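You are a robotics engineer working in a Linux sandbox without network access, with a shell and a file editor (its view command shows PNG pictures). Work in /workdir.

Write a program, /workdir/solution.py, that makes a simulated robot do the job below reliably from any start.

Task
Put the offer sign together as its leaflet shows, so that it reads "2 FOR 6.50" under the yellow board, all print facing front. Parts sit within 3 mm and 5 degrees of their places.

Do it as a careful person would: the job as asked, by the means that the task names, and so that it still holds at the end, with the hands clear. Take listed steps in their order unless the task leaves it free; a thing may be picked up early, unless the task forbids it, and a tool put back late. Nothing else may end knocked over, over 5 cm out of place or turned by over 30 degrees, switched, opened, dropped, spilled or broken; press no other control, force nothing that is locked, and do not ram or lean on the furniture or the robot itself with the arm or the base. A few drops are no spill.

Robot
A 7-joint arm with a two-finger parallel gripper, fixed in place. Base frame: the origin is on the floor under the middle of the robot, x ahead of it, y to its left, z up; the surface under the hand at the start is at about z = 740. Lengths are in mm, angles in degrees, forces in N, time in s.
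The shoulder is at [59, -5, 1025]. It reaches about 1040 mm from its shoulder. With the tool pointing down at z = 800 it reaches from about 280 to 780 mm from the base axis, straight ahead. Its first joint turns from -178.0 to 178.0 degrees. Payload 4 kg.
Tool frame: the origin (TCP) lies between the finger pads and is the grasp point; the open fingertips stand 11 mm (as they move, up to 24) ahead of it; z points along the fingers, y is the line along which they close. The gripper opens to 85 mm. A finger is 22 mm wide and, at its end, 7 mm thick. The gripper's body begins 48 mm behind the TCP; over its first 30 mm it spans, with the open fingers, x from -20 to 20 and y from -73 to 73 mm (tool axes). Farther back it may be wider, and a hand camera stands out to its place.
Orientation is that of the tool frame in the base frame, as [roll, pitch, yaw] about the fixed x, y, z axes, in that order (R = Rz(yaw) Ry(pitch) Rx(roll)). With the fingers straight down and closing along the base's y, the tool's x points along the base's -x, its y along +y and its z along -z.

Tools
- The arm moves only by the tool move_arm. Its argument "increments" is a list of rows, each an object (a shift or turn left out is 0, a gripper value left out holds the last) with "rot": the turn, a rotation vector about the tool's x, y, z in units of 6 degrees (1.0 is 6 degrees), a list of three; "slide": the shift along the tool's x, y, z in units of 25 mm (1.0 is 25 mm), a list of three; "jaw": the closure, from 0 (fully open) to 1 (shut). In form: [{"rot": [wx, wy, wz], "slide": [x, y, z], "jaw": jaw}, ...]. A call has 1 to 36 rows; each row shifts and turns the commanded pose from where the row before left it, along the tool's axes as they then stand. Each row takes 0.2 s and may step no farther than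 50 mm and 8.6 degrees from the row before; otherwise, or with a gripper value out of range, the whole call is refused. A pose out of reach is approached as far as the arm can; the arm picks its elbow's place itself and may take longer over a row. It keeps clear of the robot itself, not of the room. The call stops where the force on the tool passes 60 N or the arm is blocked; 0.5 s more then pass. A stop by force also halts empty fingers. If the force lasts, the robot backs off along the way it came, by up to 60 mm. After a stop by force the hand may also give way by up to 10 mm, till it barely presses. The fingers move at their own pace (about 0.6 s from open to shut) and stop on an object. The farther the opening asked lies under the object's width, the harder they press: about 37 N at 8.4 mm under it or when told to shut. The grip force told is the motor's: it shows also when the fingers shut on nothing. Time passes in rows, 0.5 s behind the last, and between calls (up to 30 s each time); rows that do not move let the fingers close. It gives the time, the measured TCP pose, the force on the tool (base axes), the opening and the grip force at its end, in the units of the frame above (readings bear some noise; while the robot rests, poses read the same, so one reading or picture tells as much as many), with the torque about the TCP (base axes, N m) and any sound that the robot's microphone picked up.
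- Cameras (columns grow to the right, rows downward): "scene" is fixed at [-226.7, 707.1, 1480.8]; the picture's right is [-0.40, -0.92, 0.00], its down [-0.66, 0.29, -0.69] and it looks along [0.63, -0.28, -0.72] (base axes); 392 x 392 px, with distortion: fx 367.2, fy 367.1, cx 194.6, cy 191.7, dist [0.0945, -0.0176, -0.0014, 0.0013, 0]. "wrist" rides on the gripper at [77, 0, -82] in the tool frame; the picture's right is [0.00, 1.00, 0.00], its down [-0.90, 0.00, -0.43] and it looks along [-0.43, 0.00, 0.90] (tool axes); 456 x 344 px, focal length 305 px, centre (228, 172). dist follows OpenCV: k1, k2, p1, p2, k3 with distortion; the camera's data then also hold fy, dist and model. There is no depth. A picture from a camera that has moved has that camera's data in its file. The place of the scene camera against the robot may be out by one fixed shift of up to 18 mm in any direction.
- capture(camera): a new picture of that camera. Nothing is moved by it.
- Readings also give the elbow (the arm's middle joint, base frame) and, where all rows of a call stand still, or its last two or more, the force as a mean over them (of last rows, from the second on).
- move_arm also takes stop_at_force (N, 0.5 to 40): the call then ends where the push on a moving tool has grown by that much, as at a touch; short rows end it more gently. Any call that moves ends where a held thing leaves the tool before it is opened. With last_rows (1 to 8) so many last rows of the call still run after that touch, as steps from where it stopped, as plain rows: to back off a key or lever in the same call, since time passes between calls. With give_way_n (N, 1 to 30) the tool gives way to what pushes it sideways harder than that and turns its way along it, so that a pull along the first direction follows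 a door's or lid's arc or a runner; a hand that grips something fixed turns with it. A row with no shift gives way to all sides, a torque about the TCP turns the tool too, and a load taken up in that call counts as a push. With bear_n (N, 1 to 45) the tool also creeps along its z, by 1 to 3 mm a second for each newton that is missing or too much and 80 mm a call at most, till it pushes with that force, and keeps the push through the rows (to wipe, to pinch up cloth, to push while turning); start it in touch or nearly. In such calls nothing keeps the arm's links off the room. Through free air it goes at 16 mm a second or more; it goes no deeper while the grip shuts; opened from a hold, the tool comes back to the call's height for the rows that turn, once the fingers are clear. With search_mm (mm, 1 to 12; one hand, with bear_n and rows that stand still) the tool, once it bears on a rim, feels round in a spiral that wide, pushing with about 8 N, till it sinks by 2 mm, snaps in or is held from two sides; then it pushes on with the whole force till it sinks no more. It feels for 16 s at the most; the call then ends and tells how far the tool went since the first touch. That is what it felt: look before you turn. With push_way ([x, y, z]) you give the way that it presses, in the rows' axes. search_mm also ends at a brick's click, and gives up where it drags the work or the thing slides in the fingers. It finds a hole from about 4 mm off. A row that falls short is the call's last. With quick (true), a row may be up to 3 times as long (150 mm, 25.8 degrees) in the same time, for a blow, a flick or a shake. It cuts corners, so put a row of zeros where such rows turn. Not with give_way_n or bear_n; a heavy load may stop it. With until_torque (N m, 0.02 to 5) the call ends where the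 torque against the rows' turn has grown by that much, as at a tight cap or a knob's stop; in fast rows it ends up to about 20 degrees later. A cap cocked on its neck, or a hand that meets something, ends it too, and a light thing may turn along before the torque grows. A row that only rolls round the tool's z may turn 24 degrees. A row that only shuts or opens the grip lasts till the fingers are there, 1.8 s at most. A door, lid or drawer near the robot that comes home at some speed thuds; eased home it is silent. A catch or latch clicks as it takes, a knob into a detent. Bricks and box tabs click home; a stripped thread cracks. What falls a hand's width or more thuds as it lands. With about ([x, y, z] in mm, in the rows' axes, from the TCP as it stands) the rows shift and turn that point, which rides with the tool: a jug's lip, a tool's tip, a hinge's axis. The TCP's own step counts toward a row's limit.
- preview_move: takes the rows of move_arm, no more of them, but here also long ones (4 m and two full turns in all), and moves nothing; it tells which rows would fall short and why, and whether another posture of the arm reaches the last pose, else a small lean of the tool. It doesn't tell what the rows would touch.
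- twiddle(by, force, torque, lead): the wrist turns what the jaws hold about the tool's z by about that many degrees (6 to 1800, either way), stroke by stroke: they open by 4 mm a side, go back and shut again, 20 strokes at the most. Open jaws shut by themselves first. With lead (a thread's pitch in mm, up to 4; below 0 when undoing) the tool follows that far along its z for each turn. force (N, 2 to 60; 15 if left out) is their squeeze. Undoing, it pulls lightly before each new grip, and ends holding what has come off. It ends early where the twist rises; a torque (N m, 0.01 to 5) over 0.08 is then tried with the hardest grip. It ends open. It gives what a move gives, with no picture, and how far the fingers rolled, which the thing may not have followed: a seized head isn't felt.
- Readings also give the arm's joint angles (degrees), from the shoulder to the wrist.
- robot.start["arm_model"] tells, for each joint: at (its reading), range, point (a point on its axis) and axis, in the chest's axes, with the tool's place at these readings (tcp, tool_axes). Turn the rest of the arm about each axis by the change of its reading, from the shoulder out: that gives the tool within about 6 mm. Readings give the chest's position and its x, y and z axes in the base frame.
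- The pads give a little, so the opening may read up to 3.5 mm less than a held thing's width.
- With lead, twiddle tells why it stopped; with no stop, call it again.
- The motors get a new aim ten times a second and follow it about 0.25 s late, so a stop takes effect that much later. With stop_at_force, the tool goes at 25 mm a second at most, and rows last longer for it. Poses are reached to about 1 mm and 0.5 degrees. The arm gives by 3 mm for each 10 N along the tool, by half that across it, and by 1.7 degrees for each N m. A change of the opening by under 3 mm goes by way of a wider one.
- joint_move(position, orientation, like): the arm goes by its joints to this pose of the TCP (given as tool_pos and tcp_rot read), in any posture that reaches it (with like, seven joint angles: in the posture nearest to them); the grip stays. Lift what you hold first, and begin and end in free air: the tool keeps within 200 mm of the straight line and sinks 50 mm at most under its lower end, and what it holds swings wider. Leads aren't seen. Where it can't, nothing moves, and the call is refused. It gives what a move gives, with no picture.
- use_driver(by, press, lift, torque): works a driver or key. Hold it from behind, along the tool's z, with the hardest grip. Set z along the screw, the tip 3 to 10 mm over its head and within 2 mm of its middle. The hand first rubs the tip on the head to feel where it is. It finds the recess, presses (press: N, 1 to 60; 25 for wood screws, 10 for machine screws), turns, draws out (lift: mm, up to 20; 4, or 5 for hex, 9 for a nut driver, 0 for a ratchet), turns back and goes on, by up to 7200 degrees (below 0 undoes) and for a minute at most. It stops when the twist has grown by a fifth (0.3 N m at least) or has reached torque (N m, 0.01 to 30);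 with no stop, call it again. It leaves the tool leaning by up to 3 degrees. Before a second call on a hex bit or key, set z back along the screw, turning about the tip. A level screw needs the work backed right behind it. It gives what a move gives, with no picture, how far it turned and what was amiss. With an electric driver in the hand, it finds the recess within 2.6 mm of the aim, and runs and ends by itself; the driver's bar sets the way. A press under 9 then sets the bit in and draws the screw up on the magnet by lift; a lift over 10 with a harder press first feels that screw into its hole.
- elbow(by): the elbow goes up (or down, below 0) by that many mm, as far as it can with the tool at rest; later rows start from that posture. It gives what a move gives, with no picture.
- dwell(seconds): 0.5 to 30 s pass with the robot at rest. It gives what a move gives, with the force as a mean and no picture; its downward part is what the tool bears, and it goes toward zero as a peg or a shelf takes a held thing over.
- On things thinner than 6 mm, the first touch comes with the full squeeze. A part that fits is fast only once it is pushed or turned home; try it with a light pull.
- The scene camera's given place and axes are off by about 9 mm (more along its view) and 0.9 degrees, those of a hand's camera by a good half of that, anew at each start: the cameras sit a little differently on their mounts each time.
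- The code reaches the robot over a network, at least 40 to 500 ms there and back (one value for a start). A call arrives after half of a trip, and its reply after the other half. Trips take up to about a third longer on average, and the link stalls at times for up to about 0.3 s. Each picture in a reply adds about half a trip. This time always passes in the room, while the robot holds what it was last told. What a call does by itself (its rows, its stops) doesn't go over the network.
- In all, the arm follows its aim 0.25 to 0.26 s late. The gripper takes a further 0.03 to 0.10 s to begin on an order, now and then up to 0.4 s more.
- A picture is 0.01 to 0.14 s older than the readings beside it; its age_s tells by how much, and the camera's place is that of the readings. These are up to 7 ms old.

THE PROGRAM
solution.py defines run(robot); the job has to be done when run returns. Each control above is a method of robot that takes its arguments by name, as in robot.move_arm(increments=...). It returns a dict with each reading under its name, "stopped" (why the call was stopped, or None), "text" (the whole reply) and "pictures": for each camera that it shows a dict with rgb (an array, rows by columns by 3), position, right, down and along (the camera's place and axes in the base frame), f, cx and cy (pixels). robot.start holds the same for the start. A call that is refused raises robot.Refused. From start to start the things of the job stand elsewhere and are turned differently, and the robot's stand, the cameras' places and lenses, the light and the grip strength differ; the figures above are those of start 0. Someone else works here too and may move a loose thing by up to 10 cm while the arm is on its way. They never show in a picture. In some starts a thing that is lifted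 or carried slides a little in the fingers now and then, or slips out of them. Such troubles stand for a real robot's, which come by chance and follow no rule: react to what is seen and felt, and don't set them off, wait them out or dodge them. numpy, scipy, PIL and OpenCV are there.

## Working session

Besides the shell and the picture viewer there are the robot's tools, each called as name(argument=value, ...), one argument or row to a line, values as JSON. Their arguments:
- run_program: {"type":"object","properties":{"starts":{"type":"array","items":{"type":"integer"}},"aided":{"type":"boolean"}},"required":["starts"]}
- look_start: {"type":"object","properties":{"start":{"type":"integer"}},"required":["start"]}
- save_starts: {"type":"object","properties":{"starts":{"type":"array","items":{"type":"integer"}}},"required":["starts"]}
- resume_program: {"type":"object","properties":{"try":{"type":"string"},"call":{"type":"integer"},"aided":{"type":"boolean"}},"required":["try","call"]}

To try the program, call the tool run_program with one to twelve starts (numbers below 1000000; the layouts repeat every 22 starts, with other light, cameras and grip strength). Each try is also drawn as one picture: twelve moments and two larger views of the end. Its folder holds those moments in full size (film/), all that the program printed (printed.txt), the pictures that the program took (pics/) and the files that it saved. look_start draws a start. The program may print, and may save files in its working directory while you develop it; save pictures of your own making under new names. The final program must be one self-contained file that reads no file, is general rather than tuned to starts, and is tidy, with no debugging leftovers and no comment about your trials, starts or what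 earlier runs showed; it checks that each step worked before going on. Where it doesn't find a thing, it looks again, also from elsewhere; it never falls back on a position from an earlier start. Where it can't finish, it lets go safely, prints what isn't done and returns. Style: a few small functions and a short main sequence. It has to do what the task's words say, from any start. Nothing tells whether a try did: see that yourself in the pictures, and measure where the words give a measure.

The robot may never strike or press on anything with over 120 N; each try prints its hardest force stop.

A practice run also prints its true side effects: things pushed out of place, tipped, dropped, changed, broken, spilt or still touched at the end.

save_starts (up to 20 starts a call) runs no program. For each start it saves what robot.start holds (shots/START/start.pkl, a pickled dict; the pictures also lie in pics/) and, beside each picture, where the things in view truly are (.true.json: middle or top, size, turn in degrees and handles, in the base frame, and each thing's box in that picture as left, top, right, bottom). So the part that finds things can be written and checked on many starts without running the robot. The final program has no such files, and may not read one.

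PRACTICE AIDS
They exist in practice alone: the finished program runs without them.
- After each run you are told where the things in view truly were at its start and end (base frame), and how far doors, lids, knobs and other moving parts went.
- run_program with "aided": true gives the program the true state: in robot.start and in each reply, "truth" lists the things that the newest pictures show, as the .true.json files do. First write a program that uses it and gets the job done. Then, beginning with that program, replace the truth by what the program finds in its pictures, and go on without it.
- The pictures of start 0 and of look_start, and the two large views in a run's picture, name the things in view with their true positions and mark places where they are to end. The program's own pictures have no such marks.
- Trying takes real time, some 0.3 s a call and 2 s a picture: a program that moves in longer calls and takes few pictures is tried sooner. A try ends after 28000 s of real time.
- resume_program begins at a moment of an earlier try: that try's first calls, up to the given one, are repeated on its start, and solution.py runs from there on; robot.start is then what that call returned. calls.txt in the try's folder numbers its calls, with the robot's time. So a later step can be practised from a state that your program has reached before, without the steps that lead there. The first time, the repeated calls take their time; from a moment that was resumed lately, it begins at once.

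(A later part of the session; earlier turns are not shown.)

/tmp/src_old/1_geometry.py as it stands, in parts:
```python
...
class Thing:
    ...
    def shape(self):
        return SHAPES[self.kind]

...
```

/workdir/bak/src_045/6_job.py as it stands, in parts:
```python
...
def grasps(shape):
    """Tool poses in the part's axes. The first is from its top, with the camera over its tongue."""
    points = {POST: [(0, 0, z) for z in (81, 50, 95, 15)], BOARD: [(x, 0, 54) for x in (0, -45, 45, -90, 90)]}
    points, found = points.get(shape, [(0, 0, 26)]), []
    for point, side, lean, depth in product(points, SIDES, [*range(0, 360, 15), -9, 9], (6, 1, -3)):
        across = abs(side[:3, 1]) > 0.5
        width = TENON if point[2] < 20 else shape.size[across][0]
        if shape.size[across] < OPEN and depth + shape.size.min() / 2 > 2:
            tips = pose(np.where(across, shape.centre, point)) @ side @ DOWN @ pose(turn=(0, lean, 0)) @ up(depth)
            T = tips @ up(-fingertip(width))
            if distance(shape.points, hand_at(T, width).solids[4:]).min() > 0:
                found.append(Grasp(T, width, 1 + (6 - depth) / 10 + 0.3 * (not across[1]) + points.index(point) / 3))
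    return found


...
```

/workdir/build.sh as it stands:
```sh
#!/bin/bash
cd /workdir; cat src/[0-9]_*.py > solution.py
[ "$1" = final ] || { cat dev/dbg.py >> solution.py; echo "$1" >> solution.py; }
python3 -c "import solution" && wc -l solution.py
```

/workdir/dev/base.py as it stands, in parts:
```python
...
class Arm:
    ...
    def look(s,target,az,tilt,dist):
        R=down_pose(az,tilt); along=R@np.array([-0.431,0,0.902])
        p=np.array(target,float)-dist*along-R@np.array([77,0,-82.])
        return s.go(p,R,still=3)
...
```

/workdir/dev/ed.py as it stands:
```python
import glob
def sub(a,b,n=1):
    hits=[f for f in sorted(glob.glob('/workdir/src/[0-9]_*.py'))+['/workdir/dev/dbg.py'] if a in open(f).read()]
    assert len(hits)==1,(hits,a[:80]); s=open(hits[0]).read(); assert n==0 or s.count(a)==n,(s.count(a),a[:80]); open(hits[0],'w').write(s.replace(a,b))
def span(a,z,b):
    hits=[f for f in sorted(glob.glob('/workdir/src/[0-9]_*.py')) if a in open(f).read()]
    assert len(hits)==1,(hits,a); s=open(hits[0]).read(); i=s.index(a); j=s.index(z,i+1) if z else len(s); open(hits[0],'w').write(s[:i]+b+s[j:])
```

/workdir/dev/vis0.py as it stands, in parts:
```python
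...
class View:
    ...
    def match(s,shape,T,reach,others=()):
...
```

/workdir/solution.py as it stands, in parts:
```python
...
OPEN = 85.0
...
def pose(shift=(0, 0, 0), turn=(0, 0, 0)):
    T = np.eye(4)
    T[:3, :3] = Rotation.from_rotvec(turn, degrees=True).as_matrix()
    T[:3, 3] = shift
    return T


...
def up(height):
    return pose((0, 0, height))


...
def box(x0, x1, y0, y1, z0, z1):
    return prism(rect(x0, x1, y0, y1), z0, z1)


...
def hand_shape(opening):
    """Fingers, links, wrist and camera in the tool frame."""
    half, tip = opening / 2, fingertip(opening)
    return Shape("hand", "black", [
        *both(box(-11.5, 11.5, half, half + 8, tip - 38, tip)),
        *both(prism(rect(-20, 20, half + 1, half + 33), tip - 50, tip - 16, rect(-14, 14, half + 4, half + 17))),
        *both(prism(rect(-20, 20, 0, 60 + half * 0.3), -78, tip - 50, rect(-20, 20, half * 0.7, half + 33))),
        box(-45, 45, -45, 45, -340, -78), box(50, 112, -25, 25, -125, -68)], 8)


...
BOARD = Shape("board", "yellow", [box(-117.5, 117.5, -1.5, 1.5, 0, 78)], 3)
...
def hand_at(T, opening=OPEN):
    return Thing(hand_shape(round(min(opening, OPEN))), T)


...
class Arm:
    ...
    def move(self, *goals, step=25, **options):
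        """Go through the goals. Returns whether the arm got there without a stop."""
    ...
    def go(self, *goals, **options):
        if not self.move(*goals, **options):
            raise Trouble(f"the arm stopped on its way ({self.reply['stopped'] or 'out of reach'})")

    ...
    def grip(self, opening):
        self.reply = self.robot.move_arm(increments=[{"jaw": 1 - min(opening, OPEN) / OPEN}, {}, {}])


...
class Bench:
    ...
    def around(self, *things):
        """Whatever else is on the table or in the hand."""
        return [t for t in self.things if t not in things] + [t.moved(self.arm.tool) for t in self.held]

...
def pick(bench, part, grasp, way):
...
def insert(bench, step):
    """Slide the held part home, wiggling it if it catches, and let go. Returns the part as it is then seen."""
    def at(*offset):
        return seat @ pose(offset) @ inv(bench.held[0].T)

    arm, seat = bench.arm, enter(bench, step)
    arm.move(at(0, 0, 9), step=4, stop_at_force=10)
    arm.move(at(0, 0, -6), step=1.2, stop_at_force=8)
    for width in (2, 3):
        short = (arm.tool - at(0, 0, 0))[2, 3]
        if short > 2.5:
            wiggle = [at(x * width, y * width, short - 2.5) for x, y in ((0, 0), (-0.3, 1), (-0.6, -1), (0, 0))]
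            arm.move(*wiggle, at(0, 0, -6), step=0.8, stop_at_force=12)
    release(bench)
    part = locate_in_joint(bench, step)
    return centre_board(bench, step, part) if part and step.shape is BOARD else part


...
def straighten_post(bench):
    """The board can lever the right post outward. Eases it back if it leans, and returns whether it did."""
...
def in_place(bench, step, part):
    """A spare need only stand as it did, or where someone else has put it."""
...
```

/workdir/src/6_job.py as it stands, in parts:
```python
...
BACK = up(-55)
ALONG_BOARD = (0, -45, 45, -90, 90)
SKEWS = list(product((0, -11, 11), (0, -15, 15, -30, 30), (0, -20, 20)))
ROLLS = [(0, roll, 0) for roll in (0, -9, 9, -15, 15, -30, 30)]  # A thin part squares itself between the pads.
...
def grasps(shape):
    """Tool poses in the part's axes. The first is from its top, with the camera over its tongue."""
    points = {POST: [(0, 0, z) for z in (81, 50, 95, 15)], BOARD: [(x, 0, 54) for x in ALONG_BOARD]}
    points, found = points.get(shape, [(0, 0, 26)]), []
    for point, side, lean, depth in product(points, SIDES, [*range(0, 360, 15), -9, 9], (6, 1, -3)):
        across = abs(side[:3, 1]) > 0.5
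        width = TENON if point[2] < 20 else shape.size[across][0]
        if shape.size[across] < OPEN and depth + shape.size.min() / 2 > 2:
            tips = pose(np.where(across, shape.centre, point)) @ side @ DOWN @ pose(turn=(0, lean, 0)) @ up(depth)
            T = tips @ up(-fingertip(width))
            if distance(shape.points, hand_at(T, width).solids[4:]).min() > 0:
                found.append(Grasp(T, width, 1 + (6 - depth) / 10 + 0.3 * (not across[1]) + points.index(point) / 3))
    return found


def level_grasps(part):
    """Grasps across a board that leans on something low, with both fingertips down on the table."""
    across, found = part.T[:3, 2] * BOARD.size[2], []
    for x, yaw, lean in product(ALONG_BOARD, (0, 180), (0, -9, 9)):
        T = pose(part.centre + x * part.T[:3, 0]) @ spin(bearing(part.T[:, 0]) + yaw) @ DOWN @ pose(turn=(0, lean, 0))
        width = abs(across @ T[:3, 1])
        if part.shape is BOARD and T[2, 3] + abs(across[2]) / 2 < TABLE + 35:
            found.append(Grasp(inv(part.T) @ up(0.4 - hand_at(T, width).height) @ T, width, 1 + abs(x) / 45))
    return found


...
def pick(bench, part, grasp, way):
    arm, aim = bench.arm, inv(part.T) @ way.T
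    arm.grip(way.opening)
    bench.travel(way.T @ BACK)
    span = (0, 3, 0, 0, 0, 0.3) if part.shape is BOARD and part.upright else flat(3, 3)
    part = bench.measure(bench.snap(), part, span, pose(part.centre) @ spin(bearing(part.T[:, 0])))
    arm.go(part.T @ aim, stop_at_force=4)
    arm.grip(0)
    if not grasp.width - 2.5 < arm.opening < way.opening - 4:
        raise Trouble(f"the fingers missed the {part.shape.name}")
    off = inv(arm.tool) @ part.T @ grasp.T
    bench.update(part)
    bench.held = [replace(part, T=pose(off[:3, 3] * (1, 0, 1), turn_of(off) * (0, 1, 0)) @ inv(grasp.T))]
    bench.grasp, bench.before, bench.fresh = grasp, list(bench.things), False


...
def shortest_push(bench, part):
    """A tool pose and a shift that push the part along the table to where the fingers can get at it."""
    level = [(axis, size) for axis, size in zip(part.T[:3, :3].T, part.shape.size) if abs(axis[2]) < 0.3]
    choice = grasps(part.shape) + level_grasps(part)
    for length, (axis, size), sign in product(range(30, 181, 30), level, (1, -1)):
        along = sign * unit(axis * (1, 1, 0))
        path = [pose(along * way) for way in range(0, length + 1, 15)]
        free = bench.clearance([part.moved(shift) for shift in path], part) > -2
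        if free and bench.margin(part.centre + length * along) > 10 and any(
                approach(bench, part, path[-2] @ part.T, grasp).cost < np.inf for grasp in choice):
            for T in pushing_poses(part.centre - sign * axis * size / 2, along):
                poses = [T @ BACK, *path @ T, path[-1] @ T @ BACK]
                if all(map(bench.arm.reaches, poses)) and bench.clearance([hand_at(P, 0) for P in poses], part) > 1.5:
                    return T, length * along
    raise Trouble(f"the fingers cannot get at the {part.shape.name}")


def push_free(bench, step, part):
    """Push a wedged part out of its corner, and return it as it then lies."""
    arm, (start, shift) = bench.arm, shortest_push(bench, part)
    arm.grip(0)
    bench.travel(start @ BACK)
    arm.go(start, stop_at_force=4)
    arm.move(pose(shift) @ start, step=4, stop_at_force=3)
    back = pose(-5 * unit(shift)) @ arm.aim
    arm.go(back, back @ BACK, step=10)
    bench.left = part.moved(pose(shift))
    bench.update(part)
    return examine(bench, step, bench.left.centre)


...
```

resume_program(
  try="045_start608",
  call=447,
)

```text
start 608: the program ran to its end; ended at 1873 s after 268 calls; force stops 0; side effects: sign post0 is still touched; picture: runs/046_start608/film.png
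truly, at the start (base frame, mm): sign foot middle [243.0, 586.0, 771.0], turned 126.0 degrees; figure two block middle [451.0, 306.0, 765.0], turned -116.0 degrees; word block middle [236.0, 421.0, 765.0], turned 22.0 degrees; figure six block middle [341.0, 325.0, 765.0], turned -34.0 degrees; figure five block middle [18.0, 660.0, 765.0], turned 113.0 degrees; figure zero block middle [83.0, 697.0, 765.0], turned 148.0 degrees; end piece middle [209.0, 821.0, 765.0], turned 32.0 degrees; grooved post middle [473.0, 499.0, 798.0], turned -111.0 degrees; grooved post middle [521.0, 480.0, 798.0], turned -111.0 degrees; offer board middle [381.0, 683.0, 785.0], turned -56.0 degrees; figure eight block middle [122.0, 536.0, 765.0], turned -50.0 degrees
truly, at the end (base frame, mm): sign foot middle [252.0, 594.0, 771.0], turned 121.0 degrees; figure two block middle [297.0, 518.0, 777.0], turned 120.0 degrees; word block middle [274.0, 559.0, 777.0], turned 121.0 degrees; figure six block middle [248.0, 602.0, 777.0], turned 121.0 degrees; grooved post middle [313.0, 492.0, 824.0], turned 121.0 degrees; offer board middle [195.0, 577.0, 752.0], turned 121.0 degrees; figure eight block middle [119.0, 533.0, 765.0], turned -57.0 degrees; figure three block middle [447.0, 387.0, 765.0], turned -40.0 degrees; post holder middle [496.0, 489.0, 755.0], turned -22.0 degrees; card holder middle [380.0, 683.0, 751.0], turned -57.0 degrees; pen carton middle [523.0, 205.0, 749.0], turned 44.0 degrees; index tab carton middle [636.0, 311.0, 749.0], turned 49.0 degrees; sign leaflet middle [479.0, 844.0, 873.0], turned -47.0 degrees
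truly, parts that move: brown mailer left inner wall turns from 90 (shut) to 0 (open) degrees: 0 at the start, 0 to 0 on the way, 0 at the end; brown mailer left wall top turns from 90 (shut) to 0 (open) degrees: 0 at the start, 0 to 0 on the way, 0 at the end; brown mailer left back ear turns from 90 (shut) to 0 (open) degrees: 0 at the start, 0 to 0 on the way, 0 at the end; brown mailer left outer wall turns from 90 (shut) to 0 (open) degrees: -0 at the start, -0 to -0 on the way, -0 at the end
Setback: the fingers missed the board.
Setback: the fingers missed the board.
Setback: the fingers missed the board.
Setback: the arm stopped on its way (stopped in row 12: the held thing left the tool; the commanded pose is now the measured one).
Setback: the arm stopped on its way (stopped in row 2: the force on the tool changed by as much as was asked; the commanded pose now lies on the row's line, as far along as the tool got).
Setback: the arm stopped on its way (stopped in row 2: the force on the tool changed by as much as was asked; the commanded pose now lies on the row's line, as far along as the tool got).
EXC Trouble(Trouble("the arm stopped on its way (stopped in row 2: the force on the tool changed by as much as was asked; the commanded pose now lies on the row's line, as far along as the tool got)"))
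```

```bash
cd /workdir && grep -v "^  \[pic\|elbow\|TRUE\|STRAIGHTEN\|SURVEY\|track foot\|track post\|CHECK\|read_board" runs/046_start608/log.txt | cut -c1-200 | head -70
```

```text
  move True {'stop_at_force': 15} err [-0.4 -0.4 -0.4] [-0.  0. -0.] F [0.2, -0.5, 0.4] Tq [-0.03, -0.02, -0.03] w 20.0  call 4
STEP board call 23
  PATCHES near [244. 586. 853.] [[179.0, 571.0, 751.0]]
  FALLEN board 0.76 pics [12, 13, 14, 15] [143.04 621.5  753.25] up [0.   0.96 0.28]
    track board 0.79 [ 0.8 -0.3  0.9] [-0.   0.1  0. ]
  move True {'stop_at_force': 4} err [ 3.1 -0.4 -1. ] [-0.  -0.2 -0.2] F [0.7, 0.4, -0.3] Tq [0.0, 0.03, 0.0] w 85.2  call 45
TROUBLE the fingers missed the board call 46
  move True {'stop_at_force': 15} err [-2.  -0.3 -0.1] [-0.2 -0.1 -0. ] F [-0.3, -0.3, -0.5] Tq [0.0, -0.03, -0.02] w 64.7  call 48
STEP board call 67
  PATCHES near [244. 586. 853.] [[169.0, 571.0, 751.0]]
  FALLEN board 0.82 pics [29, 30, 31, 32] [130.63 616.58 741.5 ] up [-0. -1. -0.]
  PLAN board [162.4 639.2 741.5] [-48.7 -94.5  94.5] w78 c3.9 -> set_aside [498.2 502.3 771.5] [ -36.5  105.2 -105.2]
    track board 0.90 [0.5 0.  0.6] [0.  0.1 0. ]
  move True {'stop_at_force': 4} err [ 0.7 -0.7 -1. ] [ 0.  -0.1  0.2] F [-0.7, 0.8, 0.0] Tq [0.01, -0.02, 0.02] w 84.4  call 90
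TROUBLE the fingers missed the board call 91
  move True {'stop_at_force': 15} err [0.3 1.  2.5] [-0.1  0.2 -0.4] F [-0.2, -0.5, -0.5] Tq [0.01, -0.02, -0.02] w 28.1  call 93
STEP board call 113
  PATCHES near [244. 586. 853.] [[174.0, 571.0, 743.0]]
  FALLEN board 0.83 pics [46, 47, 48, 49] [134.94 621.   741.5 ] up [ 0.  1. -0.]
  PLAN board [167.6 642.3 741.5] [-50.3 -92.9  92.9] w78 c3.9 -> set_aside [497.8 502.2 771.5] [ -36.4  105.3 -105.3]
    track board 0.92 [0.4 0.  0.6] [-0.  0.  0.]
  move True {'stop_at_force': 4} err [ 0.3 -1.9 -1.7] [0.2 0.  0.2] F [0.1, -0.7, 0.1] Tq [-0.02, 0.03, -0.01] w 84.9  call 136
TROUBLE the fingers missed the board call 137
  move True {'stop_at_force': 15} err [-1.8  0.9  0.1] [-0.1 -0.2 -0.1] F [0.5, 0.7, 0.1] Tq [-0.01, 0.02, 0.0] w 10.0  call 139
  move True {} err [ 2.  -0.  -3.6] [ 0.  -0.  -0.2] F [-0.9, 0.5, -0.7] Tq [0.0, 0.01, 0.01] w 85.6  call 155
STEP board call 158
  PATCHES near [244. 586. 853.] [[169.0, 576.0, 743.0]]
  move True {} err [ 0.7  4.3 -0.1] [-0.3  0.2  0.1] F [1.1, 0.1, 0.2] Tq [0.0, -0.02, -0.03] w 85.6  call 169
  FALLEN board 0.84 pics [63, 64, 65, 66] [139.33 624.27 741.5 ] up [-0.  1.  0.]
  PLAN board [173.7 642.6 741.5] [-53.6 -89.4  89.4] w78 c3.9 -> set_aside [498.2 502.1 771.5] [ -36.4  105.3 -105.3]
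    track board 0.92 [0.6 0.  0.6] [ 0. -0.  0.]
  move True {'stop_at_force': 4} err [ 0.4  0.3 -0.8] [ 0.2 -0.1  0.2] F [-0.7, 0.6, -0.3] Tq [-0.01, 0.01, 0.01] w 85.6  call 181
  PICKED board grasp [ 90.  -12.5  39. ] [  0.  127.3 127.3] skew [ 0. -0.  0.] [-0.  0.  0.] w 77.9 21.0
  move True {'stop_at_force': 15} err [0.5 0.1 0. ] [0.  0.2 0.1] F [-1.2, 0.7, 0.7] Tq [0.04, 0.02, -0.04] w 77.9  call 183
  EXTRA move_arm 184 {'heard': 'thud'}
  move False {} err [ -84.  -347.3  -91.9] [ 0.1  0.2 80.6] F [2.0, -0.1, -0.5] Tq [0.1, 0.23, -0.01] w 0.1 stopped in row 12: the held thing left the tool call 184
TROUBLE the arm stopped on its way (stopped in row 12: the held thing left the tool; the commanded pose is now the measured one) call 184
  move True {'stop_at_force': 15} err [-3.7  1.6  0.2] [-0.1 -0.2 -0.2] F [0.4, -0.5, -0.5] Tq [0.02, 0.04, -0.01] w 10.0  call 186
  move True {} err [ 1.7 -2.4  4.7] [-0.1  0.1  0.2] F [-0.7, -0.6, 1.1] Tq [0.01, 0.01, 0.01] w 84.8  call 202
  move True {} err [ 0.4  1.4 -4.1] [ 0.2 -0.2  0. ] F [1.2, 0.3, 0.1] Tq [0.02, -0.02, 0.03] w 84.8  call 204
STEP board call 205
  PATCHES near [238. 576. 897.] [[213.0, 551.0, 743.0]]
  FALLEN board 0.81 pics [80, 81, 82, 83] [195.71 576.67 753.13] up [ 0.    0.96 -0.28]
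  PUSH [265.6 458.3 767. ] [  47.5 -173.6   -0. ] [-45.78  77.49  -0.  ]
  move False {'stop_at_force': 4} err [ -0.9  -1.6 -26.2] [-0.3 -0.4  0.1] F [0.7, 0.0, 0.3] Tq [0.04, -0.04, -0.03] w 0.1 stopped in row 2: touch call 225
TROUBLE the arm stopped on its way (stopped in row 2: the force on the tool changed by as much as was asked; the commanded pose now lies on the row's line, as far along as the tool got) call 225
  move True {'stop_at_force': 15} err [ 0.6 -0.9 -1.1] [0.  0.1 0. ] F [-0.4, 0.4, -0.6] Tq [0.0, -0.02, 0.02] w 10.0  call 227
  move True {} err [-1.  -3.4  4.3] [ 0.  -0.1 -0.3] F [0.8, 0.5, -0.5] Tq [0.04, 0.02, -0.01] w 10.0  call 228
  move True {} err [ 1.   3.6 -2.1] [0.2 0.1 0. ] F [0.5, 0.1, 0.3] Tq [0.01, 0.03, 0.0] w 85.2  call 237
STEP board call 248
  PATCHES near [238. 576. 897.] [[213.0, 551.0, 743.0]]
  FALLEN board 0.84 pics [96, 97, 98, 99] [195.75 576.82 752.86] up [-0.    0.96  0.27]
  move True {} err [ 3.7 -1.3  1.1] [-0.1  0.2 -0.1] F [0.2, -0.4, 0.3] Tq [0.02, -0.01, -0.01] w 85.2  call 264
  PUSH [265.7 458.4 766.7] [  47.5 -173.6   -0. ] [-45.77  77.49  -0.  ]
  move False {'stop_at_force': 4} err [ -1.2   1.  -26.7] [ 0.2 -0.4 -0.1] F [0.4, -0.1, -0.2] Tq [0.01, -0.05, 0.0] w 0.1 stopped in row 2: touch call 268
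TROUBLE the arm stopped on its way (stopped in row 2: the force on the tool changed by as much as was asked; the commanded pose now lies on the row's line, as far along as the tool got) call 268
TROUBLE the arm stopped on its way (stopped in row 2: the force on the tool changed by as much as was asked; the commanded pose now lies on the row's line, as far along as the tool got) call 268
Traceback (most recent call last):
  File "solution.py", line 1625, in run
    try: _run(_Robot(robot))
         ~~~~^^^^^^^^^^^^^^^
  File "solution.py", line 1692, in _run
    persist(bench, set_in, steps[-1]); withdraw(bench)
    ~~~~~~~^^^^^^^^^^^^^^^^^^^^^^^^^^
  File "solution.py", line 1511, in persist
    raise Trouble(last)
<run_path>.Trouble: the arm stopped on its way (stopped in row 2: the force on the tool changed by as much as was asked; the commanded pose now lies on the row's line, as far along as the tool got)

END cpu 199 pics 100 calls 268 rss 363
```

View /workdir/runs/046_start608/film.png

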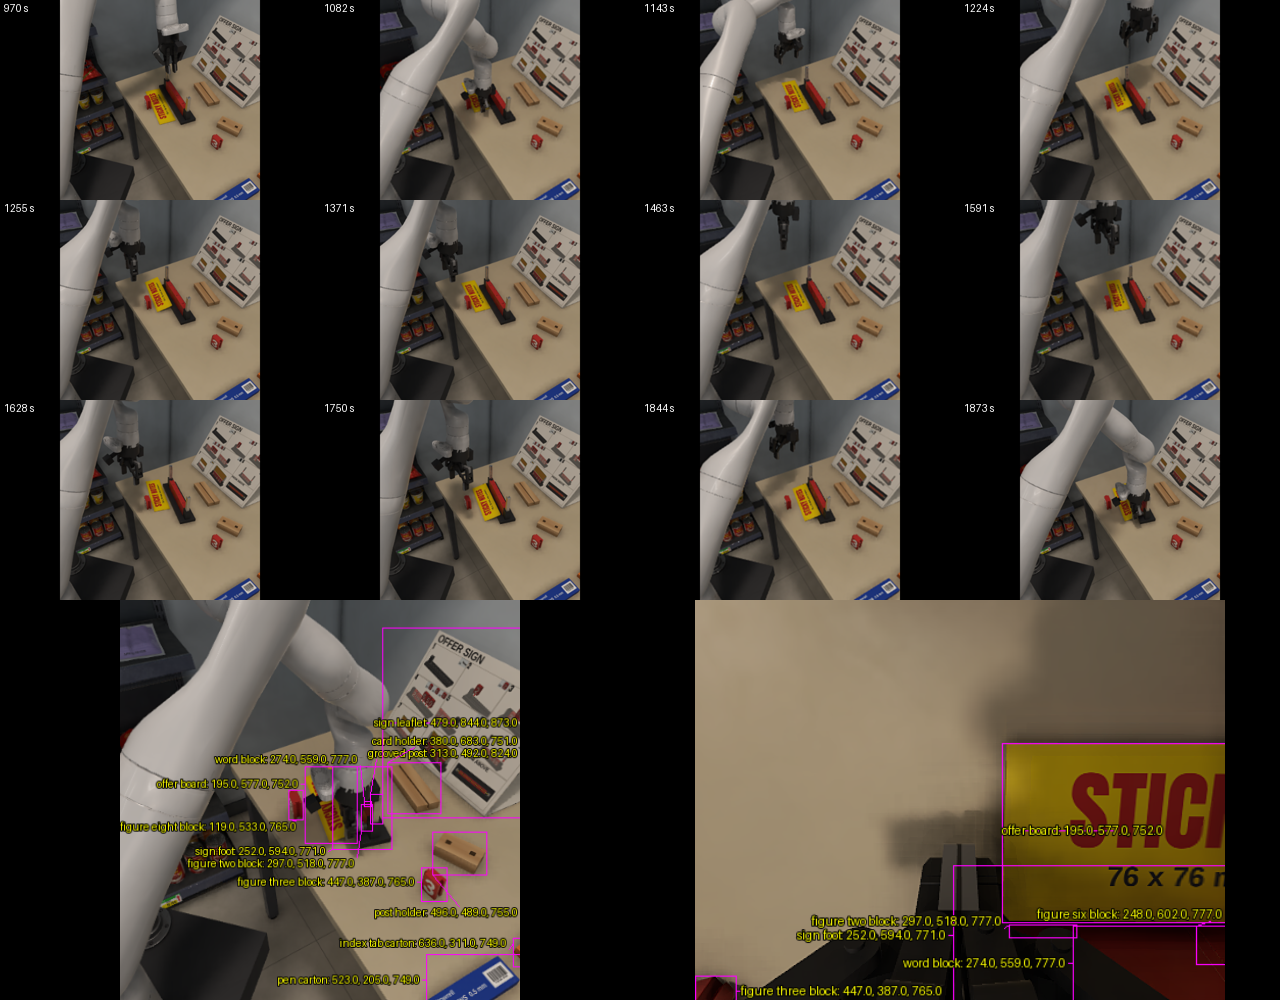

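```bash
cd /workdir && python3 - <<'EOF'
exec(open('dev/ed.py').read())
sub("box(-45, 45, -45, 45, -340, -78)","box(-58, 45, -45, 45, -340, -78)")
sub("ALONG_BOARD = (0, -45, 45, -90, 90)\n","")
sub("for x in ALONG_BOARD]}","for x in (0, -45, 45, -90, 90)]}")
sub("product(ALONG_BOARD, (0, 180), (0, -9, 9))","product((0, -45, 45), (0, 180), (0, -9, 9))")
sub('''        if shape.size[across] < OPEN and depth + shape.size.min() / 2 > 2:
''','''        if shape.size[across] < OPEN and depth + shape.size.min() / 2 > max(2, abs(point[0]) / 20):
''')
sub('''    arm.go(part.T @ aim, stop_at_force=4)
    arm.grip(0)
''','''    arm.go(part.T @ aim, stop_at_force=4)
    if part.shape is BOARD and hand_at(way.T, grasp.width).height < 1.5:
        arm.move(up(1 - hand_at(arm.aim, way.opening).height) @ arm.aim, step=1, stop_at_force=3)  # Down to the table.
    arm.grip(0)
''')
sub("product(range(30, 181, 30), level, (1, -1))","product(range(30, 211, 30), level, (1, -1))")
sub('''    arm.go(start, stop_at_force=4)
''','''    arm.go(start, step=10, stop_at_force=4)
''')
EOF
sed -n '/^def pick/,/^def pushing/p' src/6_job.py; ./build.sh && cat dev/res608.py >> solution.py; awk 'length>120' src/*.py
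```

```text
def pick(bench, part, grasp, way):
    arm, aim = bench.arm, inv(part.T) @ way.T
    arm.grip(way.opening)
    bench.travel(way.T @ BACK)
    span = (0, 3, 0, 0, 0, 0.3) if part.shape is BOARD and part.upright else flat(3, 3)
    part = bench.measure(bench.snap(), part, span, pose(part.centre) @ spin(bearing(part.T[:, 0])))
    arm.go(part.T @ aim, stop_at_force=4)
    if part.shape is BOARD and hand_at(way.T, grasp.width).height < 1.5:
        arm.move(up(1 - hand_at(arm.aim, way.opening).height) @ arm.aim, step=1, stop_at_force=3)  # Down to the table.
    arm.grip(0)
    if not grasp.width - 2.5 < arm.opening < way.opening - 4:
        raise Trouble(f"the fingers missed the {part.shape.name}")
    off = inv(arm.tool) @ part.T @ grasp.T
    bench.update(part)
    bench.held = [replace(part, T=pose(off[:3, 3] * (1, 0, 1), turn_of(off) * (0, 1, 0)) @ inv(grasp.T))]
    bench.grasp, bench.before, bench.fresh = grasp, list(bench.things), False


def pushing_poses(end, along):
1681 solution.py
```

```bash
cd /workdir && python3 - <<'EOF'
exec(open('dev/ed.py').read())
sub('''def pick(bench, part, grasp, way):
''','''def pick(bench, part, grasp, way):
    """Grip the part, after a last look. For the thin edge of a lying board the fingertips go right to the table."""
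''')
sub('''        arm.move(up(1 - hand_at(arm.aim, way.opening).height) @ arm.aim, step=1, stop_at_force=3)  # Down to the table.
''','''        arm.move(up(1 - hand_at(way.T, way.opening).height) @ part.T @ aim, step=1, stop_at_force=3)
''')
EOF
./build.sh && cat dev/res608.py >> solution.py; awk 'length>120' src/*.py
```

```text
1682 solution.py
```

resume_program(
  try="044_start608",
  call=375,
)

```text
start 608: the program ran to its end; ended at 1773 s after 330 calls; force stops 0; side effects: none; picture: runs/047_start608/film.png
truly, at the start (base frame, mm): sign foot middle [243.0, 586.0, 771.0], turned 126.0 degrees; figure two block middle [451.0, 306.0, 765.0], turned -116.0 degrees; word block middle [236.0, 421.0, 765.0], turned 22.0 degrees; figure six block middle [341.0, 325.0, 765.0], turned -34.0 degrees; figure five block middle [18.0, 660.0, 765.0], turned 113.0 degrees; figure zero block middle [83.0, 697.0, 765.0], turned 148.0 degrees; end piece middle [209.0, 821.0, 765.0], turned 32.0 degrees; grooved post middle [473.0, 499.0, 798.0], turned -111.0 degrees; grooved post middle [521.0, 480.0, 798.0], turned -111.0 degrees; offer board middle [381.0, 683.0, 785.0], turned -56.0 degrees; figure eight block middle [122.0, 536.0, 765.0], turned -50.0 degrees
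truly, at the end (base frame, mm): sign foot middle [245.0, 586.0, 771.0], turned 126.0 degrees; figure two block middle [296.0, 515.0, 777.0], turned 125.0 degrees; word block middle [269.0, 553.0, 777.0], turned 126.0 degrees; figure six block middle [239.0, 595.0, 777.0], turned 126.0 degrees; figure five block middle [216.0, 627.0, 777.0], turned 126.0 degrees; figure zero block middle [196.0, 656.0, 778.0], turned 126.0 degrees; end piece middle [177.0, 681.0, 778.0], turned 126.0 degrees; grooved post middle [314.0, 489.0, 825.0], turned 126.0 degrees; grooved post middle [173.0, 687.0, 825.0], turned -54.0 degrees; offer board middle [243.0, 589.0, 848.0], turned 125.0 degrees; figure eight block middle [119.0, 533.0, 765.0], turned -57.0 degrees; card holder middle [380.0, 683.0, 751.0], turned -57.0 degrees; sign leaflet middle [479.0, 844.0, 873.0], turned -47.0 degrees; post holder middle [495.0, 487.0, 755.0], turned -22.0 degrees; figure three block middle [423.0, 378.0, 765.0], turned -53.0 degrees
truly, parts that move: brown mailer left inner wall turns from 90 (shut) to 0 (open) degrees: 0 at the start, 0 to 0 on the way, 0 at the end; brown mailer left wall top turns from 90 (shut) to 0 (open) degrees: 0 at the start, 0 to 0 on the way, 0 at the end; brown mailer left back ear turns from 90 (shut) to 0 (open) degrees: 0 at the start, 0 to 0 on the way, 0 at the end; brown mailer left outer wall turns from 90 (shut) to 0 (open) degrees: -0 at the start, -0 to -0 on the way, -0 at the end
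Setback: the arm stopped on its way (stopped in row 2: the held thing left the tool; the commanded pose is now the measured one).
Setback: the board does not stay in its place.
EXC RuntimeError('too many calls')
```

resume_program(
  try="045_start608",
  call=447,
)

```text
start 608: the program ran to its end; ended at 1476 s after 115 calls; force stops 0; side effects: none; picture: runs/048_start608/film.png
truly, at the start (base frame, mm): sign foot middle [243.0, 586.0, 771.0], turned 126.0 degrees; figure two block middle [451.0, 306.0, 765.0], turned -116.0 degrees; word block middle [236.0, 421.0, 765.0], turned 22.0 degrees; figure six block middle [341.0, 325.0, 765.0], turned -34.0 degrees; figure five block middle [18.0, 660.0, 765.0], turned 113.0 degrees; figure zero block middle [83.0, 697.0, 765.0], turned 148.0 degrees; end piece middle [209.0, 821.0, 765.0], turned 32.0 degrees; grooved post middle [473.0, 499.0, 798.0], turned -111.0 degrees; grooved post middle [521.0, 480.0, 798.0], turned -111.0 degrees; offer board middle [381.0, 683.0, 785.0], turned -56.0 degrees; figure eight block middle [122.0, 536.0, 765.0], turned -50.0 degrees
truly, at the end (base frame, mm): sign foot middle [245.0, 586.0, 771.0], turned 126.0 degrees; figure two block middle [296.0, 515.0, 777.0], turned 125.0 degrees; word block middle [269.0, 553.0, 777.0], turned 126.0 degrees; figure six block middle [239.0, 594.0, 777.0], turned 126.0 degrees; figure five block middle [216.0, 626.0, 777.0], turned 126.0 degrees; figure zero block middle [196.0, 654.0, 777.0], turned 125.0 degrees; end piece middle [178.0, 680.0, 777.0], turned 126.0 degrees; grooved post middle [314.0, 490.0, 824.0], turned 126.0 degrees; grooved post middle [175.0, 684.0, 824.0], turned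 -54.0 degrees; offer board middle [245.0, 587.0, 853.0], turned 126.0 degrees; figure eight block middle [119.0, 533.0, 765.0], turned -57.0 degrees; card holder middle [380.0, 683.0, 751.0], turned -57.0 degrees
truly, parts that move: brown mailer left inner wall turns from 90 (shut) to 0 (open) degrees: 0 at the start, 0 to 0 on the way, 0 at the end; brown mailer left wall top turns from 90 (shut) to 0 (open) degrees: 0 at the start, 0 to 0 on the way, 0 at the end; brown mailer left back ear turns from 90 (shut) to 0 (open) degrees: 0 at the start, 0 to 0 on the way, 0 at the end; brown mailer left outer wall turns from 90 (shut) to 0 (open) degrees: -0 at the start, -0 to -0 on the way, -0 at the end
```

```bash
cd /workdir && grep -v "^  \[pic\|elbow\|TRUE\|STRAIGHTEN False\|SURVEY\|track foot\|track post\|read_board\|move True {} \|'stop_at_force': 15\|PATCHES" runs/047_start608/log.txt | cut -c1-175 | head -120; echo; grep "PUSH\|PICKED\|PLAN\|TROUBLE\|CHECK" runs/048_start608/log.txt | cut -c1-170
```

```text
STEP board call 23
  CHECK board absent
  FALLEN board 0.81 pics [12, 13, 14, 15] [172.86 551.34 741.5 ] up [ 0. -1. -0.]
  PUSH [249.1 436.9 764.5] [  52.1 -172.3   -0. ] [-66.52  99.87   0.  ]
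  move True {'step': 10, 'stop_at_force': 4} err [ 0.3 -0.6  0.5] [ 0.  -0.2  0.1] F [0.8, -0.4, -0.9] Tq [-0.03, -0.02, -0.02] w 0.0  call 44
  move True {'step': 4, 'stop_at_force': 3} err [-1.4  1.  -0.5] [ 0.  -0.2  0.1] F [0.4, 0.7, 0.4] Tq [0.06, 0.0, 0.03] w 0.0  call 45
  FALLEN board 0.83 pics [17, 18, 19, 20] [113.01 640.08 741.5 ] up [ 0. -1. -0.]
  PLAN board [145.4 661.8 741.5] [-49.8 -93.4  93.4] w78 c3.4 -> set_aside [500.6 488.5 771.5] [-78.2 -53.1  53.1]
    track board 0.92 [1.  0.  0.2] [0. 0. 0.]
  move True {'stop_at_force': 4} err [-2.6 -0.6  0.2] [ 0.1  0.1 -0.3] F [-0.4, -0.5, -0.4] Tq [-0.01, -0.03, 0.03] w 85.0  call 65
  move True {'step': 1, 'stop_at_force': 3} err [ 0.5  0.8 -1.7] [-0.4 -0.1  0.2] F [0.1, 0.1, 0.3] Tq [-0.01, 0.02, 0.02] w 85.0  call 66
  PICKED board grasp [ 45.  -12.5  39. ] [  0.  127.3 127.3] skew [0. 0. 0.] [ 0.  0. -0.] w 78.2 20.9
TROUBLE the arm stopped on its way (stopped in row 2: the held thing left the tool; the commanded pose is now the measured one) call 68
STEP board call 89
  CHECK board absent
  FALLEN board 0.82 pics [34, 35, 36, 37] [112.04 641.47 741.5 ] up [-0.  1. -0.]
  PLAN board [144.6 662.9 741.5] [-50.1 -93.   93. ] w78 c3.2 -> set_aside [500.7 488.7 771.5] [-78.2 -53.1  53.1]
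    track board 0.91 [1.  0.  0.4] [0. 0. 0.]
  move True {'stop_at_force': 4} err [ 1.3 -2.1 -1.4] [0.1 0.  0.1] F [0.1, -0.3, -0.6] Tq [0.06, -0.03, 0.05] w 85.2  call 112
  move True {'step': 1, 'stop_at_force': 3} err [ 0.7 -1.1  1. ] [-0.   0.   0.2] F [-1.3, -0.5, 1.7] Tq [-0.01, 0.04, 0.02] w 85.2  call 113
  PICKED board grasp [ 45.  -12.5  39. ] [  0.  127.3 127.3] skew [-0.  0.  0.] [ 0. -0. -0.] w 78.1 20.7
  move False {'step': 2, 'stop_at_force': 3} err [ 0.5  1.3 -2.2] [ 0.  -0.3  0.2] F [0.2, 0.2, -0.9] Tq [-0.01, -0.02, 0.0] w 78.1 stopped in row 23: touch call 119
  SEAT [-227.4 -148.7  -44.5] [-81.8  44.7 -45.1]
  FALLEN board 0.73 pics [41, 42, 43, 44] [463.55 504.18 776.03] up [ 0.16 -0.99  0.  ]
  PLAN board [499.6 489.4 776. ] [-83.5 -46.9  59.4] w3 c7.7 -> insert joint 0
    track board 0.84 [-2.6  0.4  0.9] [0.  0.1 0. ]
  move True {'stop_at_force': 4} err [-0.8 -0.3 -1.7] [-0.   0.3  0.1] F [1.4, -0.9, 0.8] Tq [0.02, -0.03, 0.02] w 28.5  call 137
  PICKED board grasp [ 2.8  0.  71.6] [179.4  -0.  -14.1] skew [0.  5.9 1.6] [30.  0.  0.] w 12.8 21.2
    shift [-0.12 -0.07  0.  ] slack 0.0
  move True {'step': 3, 'stop_at_force': 2.5} err [-0.1  0.2 -0.7] [ 0.2 -0.   0.3] F [-0.3, 1.0, -0.2] Tq [0.0, 0.0, 0.03] w 2.9  call 144
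  move True {'step': 1.2, 'stop_at_force': 2.5} err [-0.   0.9 -2.1] [ 0.1 -0.  -0.2] F [-0.4, 0.6, 0.1] Tq [-0.01, 0.01, -0.01] w 2.9  call 145
  move True {'step': 4, 'stop_at_force': 10} err [ 0.3 -0.4 -1.3] [-0.   0.4 -0.2] F [1.4, -0.6, 3.2] Tq [0.19, 0.15, -0.04] w 2.9  call 146
  move True {'step': 1.2, 'stop_at_force': 8} err [-1.4  0.5 -5.8] [-0.   0.1 -0.1] F [1.8, -3.0, 10.5] Tq [0.04, 0.09, 0.01] w 2.9  call 147
  SEAT [-0.6 -0.5 -0. ] [ 0.  -0.1  0.1]
  CHECK board 0.84 [ 3.3  0.2 -3.7] [-0.7 -3.3 -0. ]
  move True {'stop_at_force': 4} err [-0.6 -1.3 -1.6] [ 0.2 -0.1 -0.1] F [0.3, 0.9, 0.6] Tq [0.01, -0.01, 0.02] w 24.5  call 160
  move True {'step': 1, 'stop_at_force': 10} err [ 4.3  0.7 -0.3] [-0.4  0.6 -0. ] F [-3.1, 2.8, 3.6] Tq [0.0, 0.03, 0.0] w 14.2  call 162
  STRAIGHTEN True
  CHECK board 0.82 [ 3.3  0.1 -3.3] [-0.9 -3.2 -0.1]
  move True {'stop_at_force': 4} err [-0.6  1.  -0.2] [-0.  -0.   0.1] F [0.2, 0.3, 0.5] Tq [0.03, 0.01, 0.03] w 24.9  call 176
  move True {'step': 1, 'stop_at_force': 10} err [ 3.9 -1.6 -0.5] [-0.4  0.5  0.1] F [-3.2, 4.7, 1.2] Tq [0.1, 0.01, 0.01] w 14.2  call 178
  STRAIGHTEN True
  CHECK board 0.86 [ 2.8  0.2 -3.7] [-0.7 -3.3 -0.2]
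  move True {'stop_at_force': 4} err [ 2.2  1.1 -1. ] [0.1 0.1 0.2] F [-0.1, 0.2, -0.2] Tq [0.01, 0.03, -0.01] w 25.1  call 193
  move True {'step': 1, 'stop_at_force': 10} err [ 4.1 -2.1 -0.2] [-0.5  0.5 -0.3] F [-4.4, 6.7, 1.7] Tq [0.07, 0.02, 0.02] w 13.9  call 195
  STRAIGHTEN True
  CHECK board 0.86 [ 2.8  0.4 -3.2] [-0.7 -3.2 -0.1]
  move True {'stop_at_force': 4} err [0.3 1.  0.5] [-0.   0.1  0.4] F [0.2, -0.4, -0.9] Tq [0.03, -0.01, -0.05] w 25.0  call 209
  move True {'step': 1, 'stop_at_force': 10} err [ 5.1 -1.3  0.2] [-0.4  0.6 -0.2] F [-1.8, 3.5, 1.3] Tq [0.0, -0.01, 0.0] w 13.9  call 211
  STRAIGHTEN True
TROUBLE the board does not stay in its place call 214
STEP board call 235
  CHECK board 0.88 [ 3.1  0.1 -3.8] [-0.4 -3.  -0.2]
  move True {'stop_at_force': 4} err [-0.2 -0.9 -1.1] [-0.2 -0.   0. ] F [-0.9, -0.8, -0.6] Tq [0.04, 0.03, 0.05] w 25.3  call 245
  move True {'step': 1, 'stop_at_force': 10} err [ 3.8  0.2 -0.1] [-0.1  0.2 -0.2] F [-3.2, 3.7, 1.4] Tq [-0.01, 0.03, 0.02] w 14.1  call 247
  STRAIGHTEN True
  CHECK board 0.87 [ 3.   0.2 -3.8] [-0.4 -3.  -0.2]
  move True {'stop_at_force': 4} err [1.4 1.4 1.9] [ 0.2 -0.2  0.1] F [-0.9, 0.5, 0.0] Tq [0.0, -0.01, -0.05] w 25.3  call 261
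  move True {'step': 1, 'stop_at_force': 10} err [ 4.2 -1.7 -1.5] [-0.   0.6 -0.5] F [-4.2, 5.7, 0.3] Tq [0.03, 0.04, -0.03] w 14.1  call 263
  STRAIGHTEN True
  CHECK board 0.88 [ 3.   0.1 -4. ] [-0.3 -3.  -0.2]
  move True {'stop_at_force': 4} err [ 0.4  0.2 -1.9] [-0.1  0.  -0.2] F [0.0, -0.9, -0.3] Tq [0.01, -0.01, -0.03] w 25.2  call 278
  move True {'step': 1, 'stop_at_force': 10} err [ 4.3 -0.4 -0.4] [ 0.  -0.  -0.1] F [-3.9, 4.6, 2.5] Tq [-0.03, 0.08, 0.01] w 13.8  call 280
  STRAIGHTEN True
  CHECK board 0.87 [ 3.2  0.  -3.7] [-0.3 -3.  -0.3]
  move True {'stop_at_force': 4} err [-0.5  0.   0.4] [ 0.  -0.  -0.1] F [-0.4, 0.7, -0.9] Tq [0.0, -0.01, -0.01] w 26.2  call 294
  move True {'step': 1, 'stop_at_force': 10} err [ 3.7 -0.6 -0.4] [ 0.2  0.1 -0. ] F [-4.0, 6.2, 0.1] Tq [0.04, 0.01, -0.01] w 14.0  call 296
  STRAIGHTEN True
  CHECK board 0.87 [ 3.3  0.2 -3.7] [-0.4 -3.  -0.2]
  move True {'stop_at_force': 4} err [-0.9 -0.3 -0.1] [ 0.2 -0.1  0. ] F [-0.5, 0.3, -0.4] Tq [0.0, -0.03, 0.0] w 25.3  call 310
  move True {'step': 1, 'stop_at_force': 10} err [ 3.7 -0.8  0.1] [-0.2 -0.3 -0.1] F [-1.6, 3.5, 0.0] Tq [0.04, -0.05, 0.02] w 13.9  call 312
  STRAIGHTEN True
  CHECK board 0.86 [ 3.2  0.2 -3.7] [-0.5 -2.9 -0.2]
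  move True {'stop_at_force': 4} err [ 0.1 -1.2  0.5] [ 0.2 -0.1 -0.1] F [-0.4, 0.4, -0.5] Tq [-0.01, -0.02, 0.0] w 25.4  call 327
  move True {'step': 1, 'stop_at_force': 10} err [ 4.   0.4 -0.6] [-0.1  0.4  0.1] F [-3.1, 5.2, -0.4] Tq [0.02, 0.0, 0.04] w 14.0  call 329
Traceback (most recent call last):
  File "solution.py", line 1627, in run
    try: _run(_Robot(robot))
         ~~~~^^^^^^^^^^^^^^^
  File "solution.py", line 1694, in _run
    persist(bench, set_in, steps[-1]); withdraw(bench)
    ~~~~~~~^^^^^^^^^^^^^^^^^^^^^^^^^^
  File "solution.py", line 1509, in persist
    return action(bench, *arguments)
  File "solution.py", line 1553, in g
    r = f(*a, **k)
  File "solution.py", line 1482, in set_in
    part, sign = bring(bench, step), bench.the(bench.sign)
                 ~~~~~^^^^^^^^^^^^^
  File "solution.py", line 1553, in g
    r = f(*a, **k)
  File "solution.py", line 1470, in bring
    if step.shape is BOARD and bench.left and straighten_post(bench):
                                              ~~~~~~~~~~~~~~~^^^^^^^
  File "solution.py", line 1553, in g
    r = f(*a, **k)
  File "solution.py", line 1449, in straighten_post
    arm.go(arm.aim @ BACK, step=10)
    ~~~~~~^^^^^^^^^^^^^^^^^^^^^^^^^
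  File "solution.py", line 752, in go
    if not self.move(*goals, **options):
           ~~~~~~~~~^^^^^^^^^^^^^^^^^^^
  File "solution.py", line 1553, in g
    r = f(*a, **k)
  File "solution.py", line 742, in move
    self.reply = self.robot.move_arm(increments=rows[first:first + 36], **options)
                 ~~~~~~~~~~~~~~~~~~~^^^^^^^^^^^^^^^^^^^^^^^^^^^^^^^^^^^^^^^^^^^^^^
  File "solution.py", line 1611, in f
    if _S['calls'] - _S.get('done', 0) > 330: raise RuntimeError('too many calls')
                                              ^^^^^^^^^^^^^^^^^^^^^^^^^^^^^^^^^^^^
RuntimeError: too many calls

END cpu 122 pics 86 calls 331 rss 361

  CHECK board absent
  PUSH [217.5 506.  766.9] [  50.8 -172.7   -0. ] [-32.46  50.46  -0.  ]
  PLAN board [150.7 655.7 741.5] [-48.5 -94.6  94.6] w78 c3.9 -> set_aside [500.5 488.4 771.5] [-78.2 -53.1  53.1]
  PICKED board grasp [ 45.  -12.5  39. ] [-90.  -0.  -0.] skew [ 0. -0. -0.] [-0.  0. -0.] w 78.0 21.0
  PLAN board [510.1 489.9 775.4] [-83.8 -45.7  58.1] w3 c7.8 -> insert joint 0
  PICKED board grasp [40.4  0.  71.2] [178.5   0.   23.5] skew [0.  5.9 1.6] [30.  0. -0.] w 10.7 20.6
  CHECK board 0.93 [ 0.5 -0.7  1.6] [-0.6  0.  -0.2]
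```

```bash
cd /workdir && python3 - <<'EOF'
import glob,re,numpy as np
out=[]
for f in sorted(glob.glob('runs/*/log.txt')):
    yaw=None; L=open(f).read().split('\n')
    for i,l in enumerate(L):
        m=re.match(r'SURVEY foot \[.*?\] (-?\d+)',l)
        if m: yaw=np.radians(float(m.group(1)))
        if "{'step': 4, 'stop_at_force': 10}" in l and yaw is not None:
            m=re.search(r'F (\[.*?\]) Tq (\[.*?\]) w ([\d.]+)',l)
            if m and float(m.group(3))<5:
                F,T=np.array(eval(m.group(1))),np.array(eval(m.group(2))); x=np.array([np.cos(yaw),np.sin(yaw),0]); y=np.array([-x[1],x[0],0])
                chk=next((k for k in L[i:] if 'CHECK' in k),'')
                out.append((abs(T@y),f[5:-8],round(T@y,2),round(F@x,1),round(F@y,1),F[2],chk[13:]))
out.sort(reverse=True); print(len(out))
for o in out[:22]: print(o[1:])
print(np.percentile([o[0] for o in out],[50,75,90]))
EOF
```

```text
114
('027_start284', np.float64(0.3), np.float64(0.7), np.float64(-0.9), np.float64(6.5), ' 0.61 [ 0.1 -0.5  9.6] [-0.4  1.1  0.2]')
('027_start284', np.float64(0.25), np.float64(0.7), np.float64(0.6), np.float64(4.8), ' 0.56 [ 0.1 -1.8 12.3] [-0.8  0.7  0.5]')
('027_start284', np.float64(0.25), np.float64(-0.1), np.float64(-0.8), np.float64(2.6), ' 0.60 [ 0.1 -0.7 10.9] [-0.6  0.4  0.2]')
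('027_start283', np.float64(0.25), np.float64(-0.4), np.float64(0.4), np.float64(1.0), ' 0.60 [ 0.2 -0.1  8. ] [-0.2  1.5  0.7]')
('047_start608', np.float64(-0.24), np.float64(-1.3), np.float64(-0.8), np.float64(3.2), ' 0.84 [ 3.3  0.2 -3.7] [-0.7 -3.3 -0. ]')
('027_start283', np.float64(0.21), np.float64(0.2), np.float64(0.2), np.float64(2.0), ' 0.60 [ 0.2 -0.   7.2] [0.5 1.7 0.8]')
('024_start237', np.float64(-0.21), np.float64(2.6), np.float64(-0.3), np.float64(-0.8), ' 0.85 [-0.3  0.9  1.2] [ 0.9 -0.2  0. ]')
('027_start283', np.float64(0.2), np.float64(0.5), np.float64(-0.3), np.float64(3.0), ' 0.61 [ 0.2 -0.4  8.2] [-0.   1.6  0.9]')
('024_start241', np.float64(-0.19), np.float64(1.8), np.float64(0.7), np.float64(-1.3), ' 0.64 [ 2.7  3.9 -2.9] [ 0.4 -0.  -0. ]')
('034_start421', np.float64(-0.15), np.float64(1.2), np.float64(-0.2), np.float64(-0.5), ' 0.93 [-0.8 -0.4  0.2] [ 0.2 -0.2 -0.3]')
('034_start432', np.float64(-0.14), np.float64(1.8), np.float64(0.1), np.float64(0.3), ' 0.88 [-0.6 -0.4  0.6] [-0.2  0.1 -0.1]')
('027_start284', np.float64(0.14), np.float64(-0.7), np.float64(-1.0), np.float64(0.8), ' 0.54 [-0.3 -0.  31.2] [ 0.1 -0.5 -0.3]')
('026_start264', np.float64(-0.13), np.float64(0.7), np.float64(-0.1), np.float64(-0.2), ' 0.82 [-0.  -0.5  0.9] [0. 0. 0.]')
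('027_start284', np.float64(0.13), np.float64(-0.1), np.float64(-0.6), np.float64(1.1), ' 0.59 [ 0.1 -0.2  8.9] [0.  0.8 0.1]')
('024_start241', np.float64(-0.11), np.float64(2.3), np.float64(0.2), np.float64(0.6), ' 0.87 [2.2 1.  0.5] [0.7 0.1 0. ]')
('026_start258', np.float64(0.11), np.float64(0.8), np.float64(-0.2), np.float64(1.0), ' absent')
('027_start284', np.float64(0.11), np.float64(-0.6), np.float64(0.1), np.float64(0.4), ' 0.60 [ 0.1 -0.6  9.3] [-0.1  0.5 -0.1]')
('027_start284', np.float64(0.1), np.float64(0.2), np.float64(0.6), np.float64(2.8), ' 0.56 [ 0.8 -1.2 33.5] [-0.8  1.4  0.5]')
('027_start283', np.float64(-0.08), np.float64(0.1), np.float64(-0.6), np.float64(0.7), ' 0.54 [-0.7 -1.  33.2] [-1.  -1.3 -0.7]')
('027_start283', np.float64(-0.06), np.float64(1.2), np.float64(-0.2), np.float64(0.4), ' 0.59 [-1.5  0.  28.1] [-0.5 -3.  -1.1]')
('019_start210', np.float64(-0.06), np.float64(0.1), np.float64(0.3), np.float64(1.7), ' absent')
('026_start254', np.float64(0.06), np.float64(0.5), np.float64(-0.1), np.float64(-1.9), ' 0.86 [-0.   0.1  1. ] [ 0.4 -0.1 -0.1]')
[0.02145679 0.04580622 0.13730352]
```

```bash
cd /workdir && python3 - <<'EOF'
exec(open('dev/ed.py').read())
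sub('''    arm.move(at(0, 0, 9), step=4, stop_at_force=10)
''','''    for z in (33, 25, 17, 9) if step.shape is BOARD else [9]:
        arm.move(at(0, 0, z), step=4, stop_at_force=10)
        if step.shape is BOARD and abs(seat[:3, 1] @ arm.reply["ft_torque"]) > 0.13:  # An end rubs: give way.
            seat = seat @ pose((np.clip(seat[:3, 0] @ arm.reply["ft_force"], -2, 2), 0, 0))
''')
sub('''        if step.shape is BOARD and bench.left and straighten_post(bench):
            bench.things, part = bench.around(part), None
        elif in_place(bench, step, part):
''','''        done = in_place(bench, step, part)
        if step.shape is BOARD and bench.left and (done or not part.upright) and straighten_post(bench):
            bench.things, part = bench.around(part), None
        elif done:
''')
EOF
./build.sh && cat dev/res608.py >> solution.py; awk 'length>120' src/*.py
```

```text
1686 solution.py
```

resume_program(
  try="047_start608",
  call=525,
)

```text
start 608: the program ran to its end; ended at 2171 s after 330 calls; force stops 0; side effects: sign header is still touched; picture: runs/049_start608/film.png
truly, at the start (base frame, mm): sign foot middle [243.0, 586.0, 771.0], turned 126.0 degrees; figure two block middle [451.0, 306.0, 765.0], turned -116.0 degrees; word block middle [236.0, 421.0, 765.0], turned 22.0 degrees; figure six block middle [341.0, 325.0, 765.0], turned -34.0 degrees; figure five block middle [18.0, 660.0, 765.0], turned 113.0 degrees; figure zero block middle [83.0, 697.0, 765.0], turned 148.0 degrees; end piece middle [209.0, 821.0, 765.0], turned 32.0 degrees; grooved post middle [473.0, 499.0, 798.0], turned -111.0 degrees; grooved post middle [521.0, 480.0, 798.0], turned -111.0 degrees; offer board middle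 [381.0, 683.0, 785.0], turned -56.0 degrees; figure eight block middle [122.0, 536.0, 765.0], turned -50.0 degrees
truly, at the end (base frame, mm): sign foot middle [304.0, 564.0, 771.0], turned 105.0 degrees; figure two block middle [326.0, 479.0, 777.0], turned 104.0 degrees; word block middle [315.0, 524.0, 777.0], turned 104.0 degrees; figure six block middle [303.0, 573.0, 777.0], turned 104.0 degrees; figure five block middle [293.0, 611.0, 777.0], turned 105.0 degrees; figure zero block middle [284.0, 645.0, 777.0], turned 105.0 degrees; end piece middle [276.0, 676.0, 777.0], turned 105.0 degrees; grooved post middle [334.0, 449.0, 824.0], turned 105.0 degrees; grooved post middle [277.0, 680.0, 825.0], turned -75.0 degrees; offer board middle [286.0, 620.0, 895.0], turned -86.0 degrees; card holder middle [380.0, 683.0, 751.0], turned -57.0 degrees; figure eight block middle [119.0, 533.0, 765.0], turned -57.0 degrees; post holder middle [489.0, 483.0, 755.0], turned -21.0 degrees; figure three block middle [447.0, 387.0, 765.0], turned -40.0 degrees; sign leaflet middle [479.0, 844.0, 873.0], turned -47.0 degrees
truly, parts that move: brown mailer left inner wall turns from 90 (shut) to 0 (open) degrees: 0 at the start, 0 to 0 on the way, 0 at the end; brown mailer left wall top turns from 90 (shut) to 0 (open) degrees: 0 at the start, 0 to 0 on the way, 0 at the end; brown mailer left back ear turns from 90 (shut) to 0 (open) degrees: 0 at the start, 0 to 0 on the way, 0 at the end; brown mailer left outer wall turns from 90 (shut) to 0 (open) degrees: -0 at the start, -0 to -0 on the way, -0 at the end; brown mailer left front ear turns from 90 (shut) to 0 (open) degrees: -0 at the start, -0 to -0 on the way, -0 at the end; brown mailer left lid wing turns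 from 90 (shut) to 0 (open) degrees: 0 at the start, 0 to 0 on the way, 0 at the end; brown mailer back wall turns from 90 (shut) to 0 (open) degrees: -0 at the start, -0 to -0 on the way, -0 at the end
Setback: the board does not enter its joint.
Setback: the board does not enter its joint.
EXC RuntimeError('too many calls')
```

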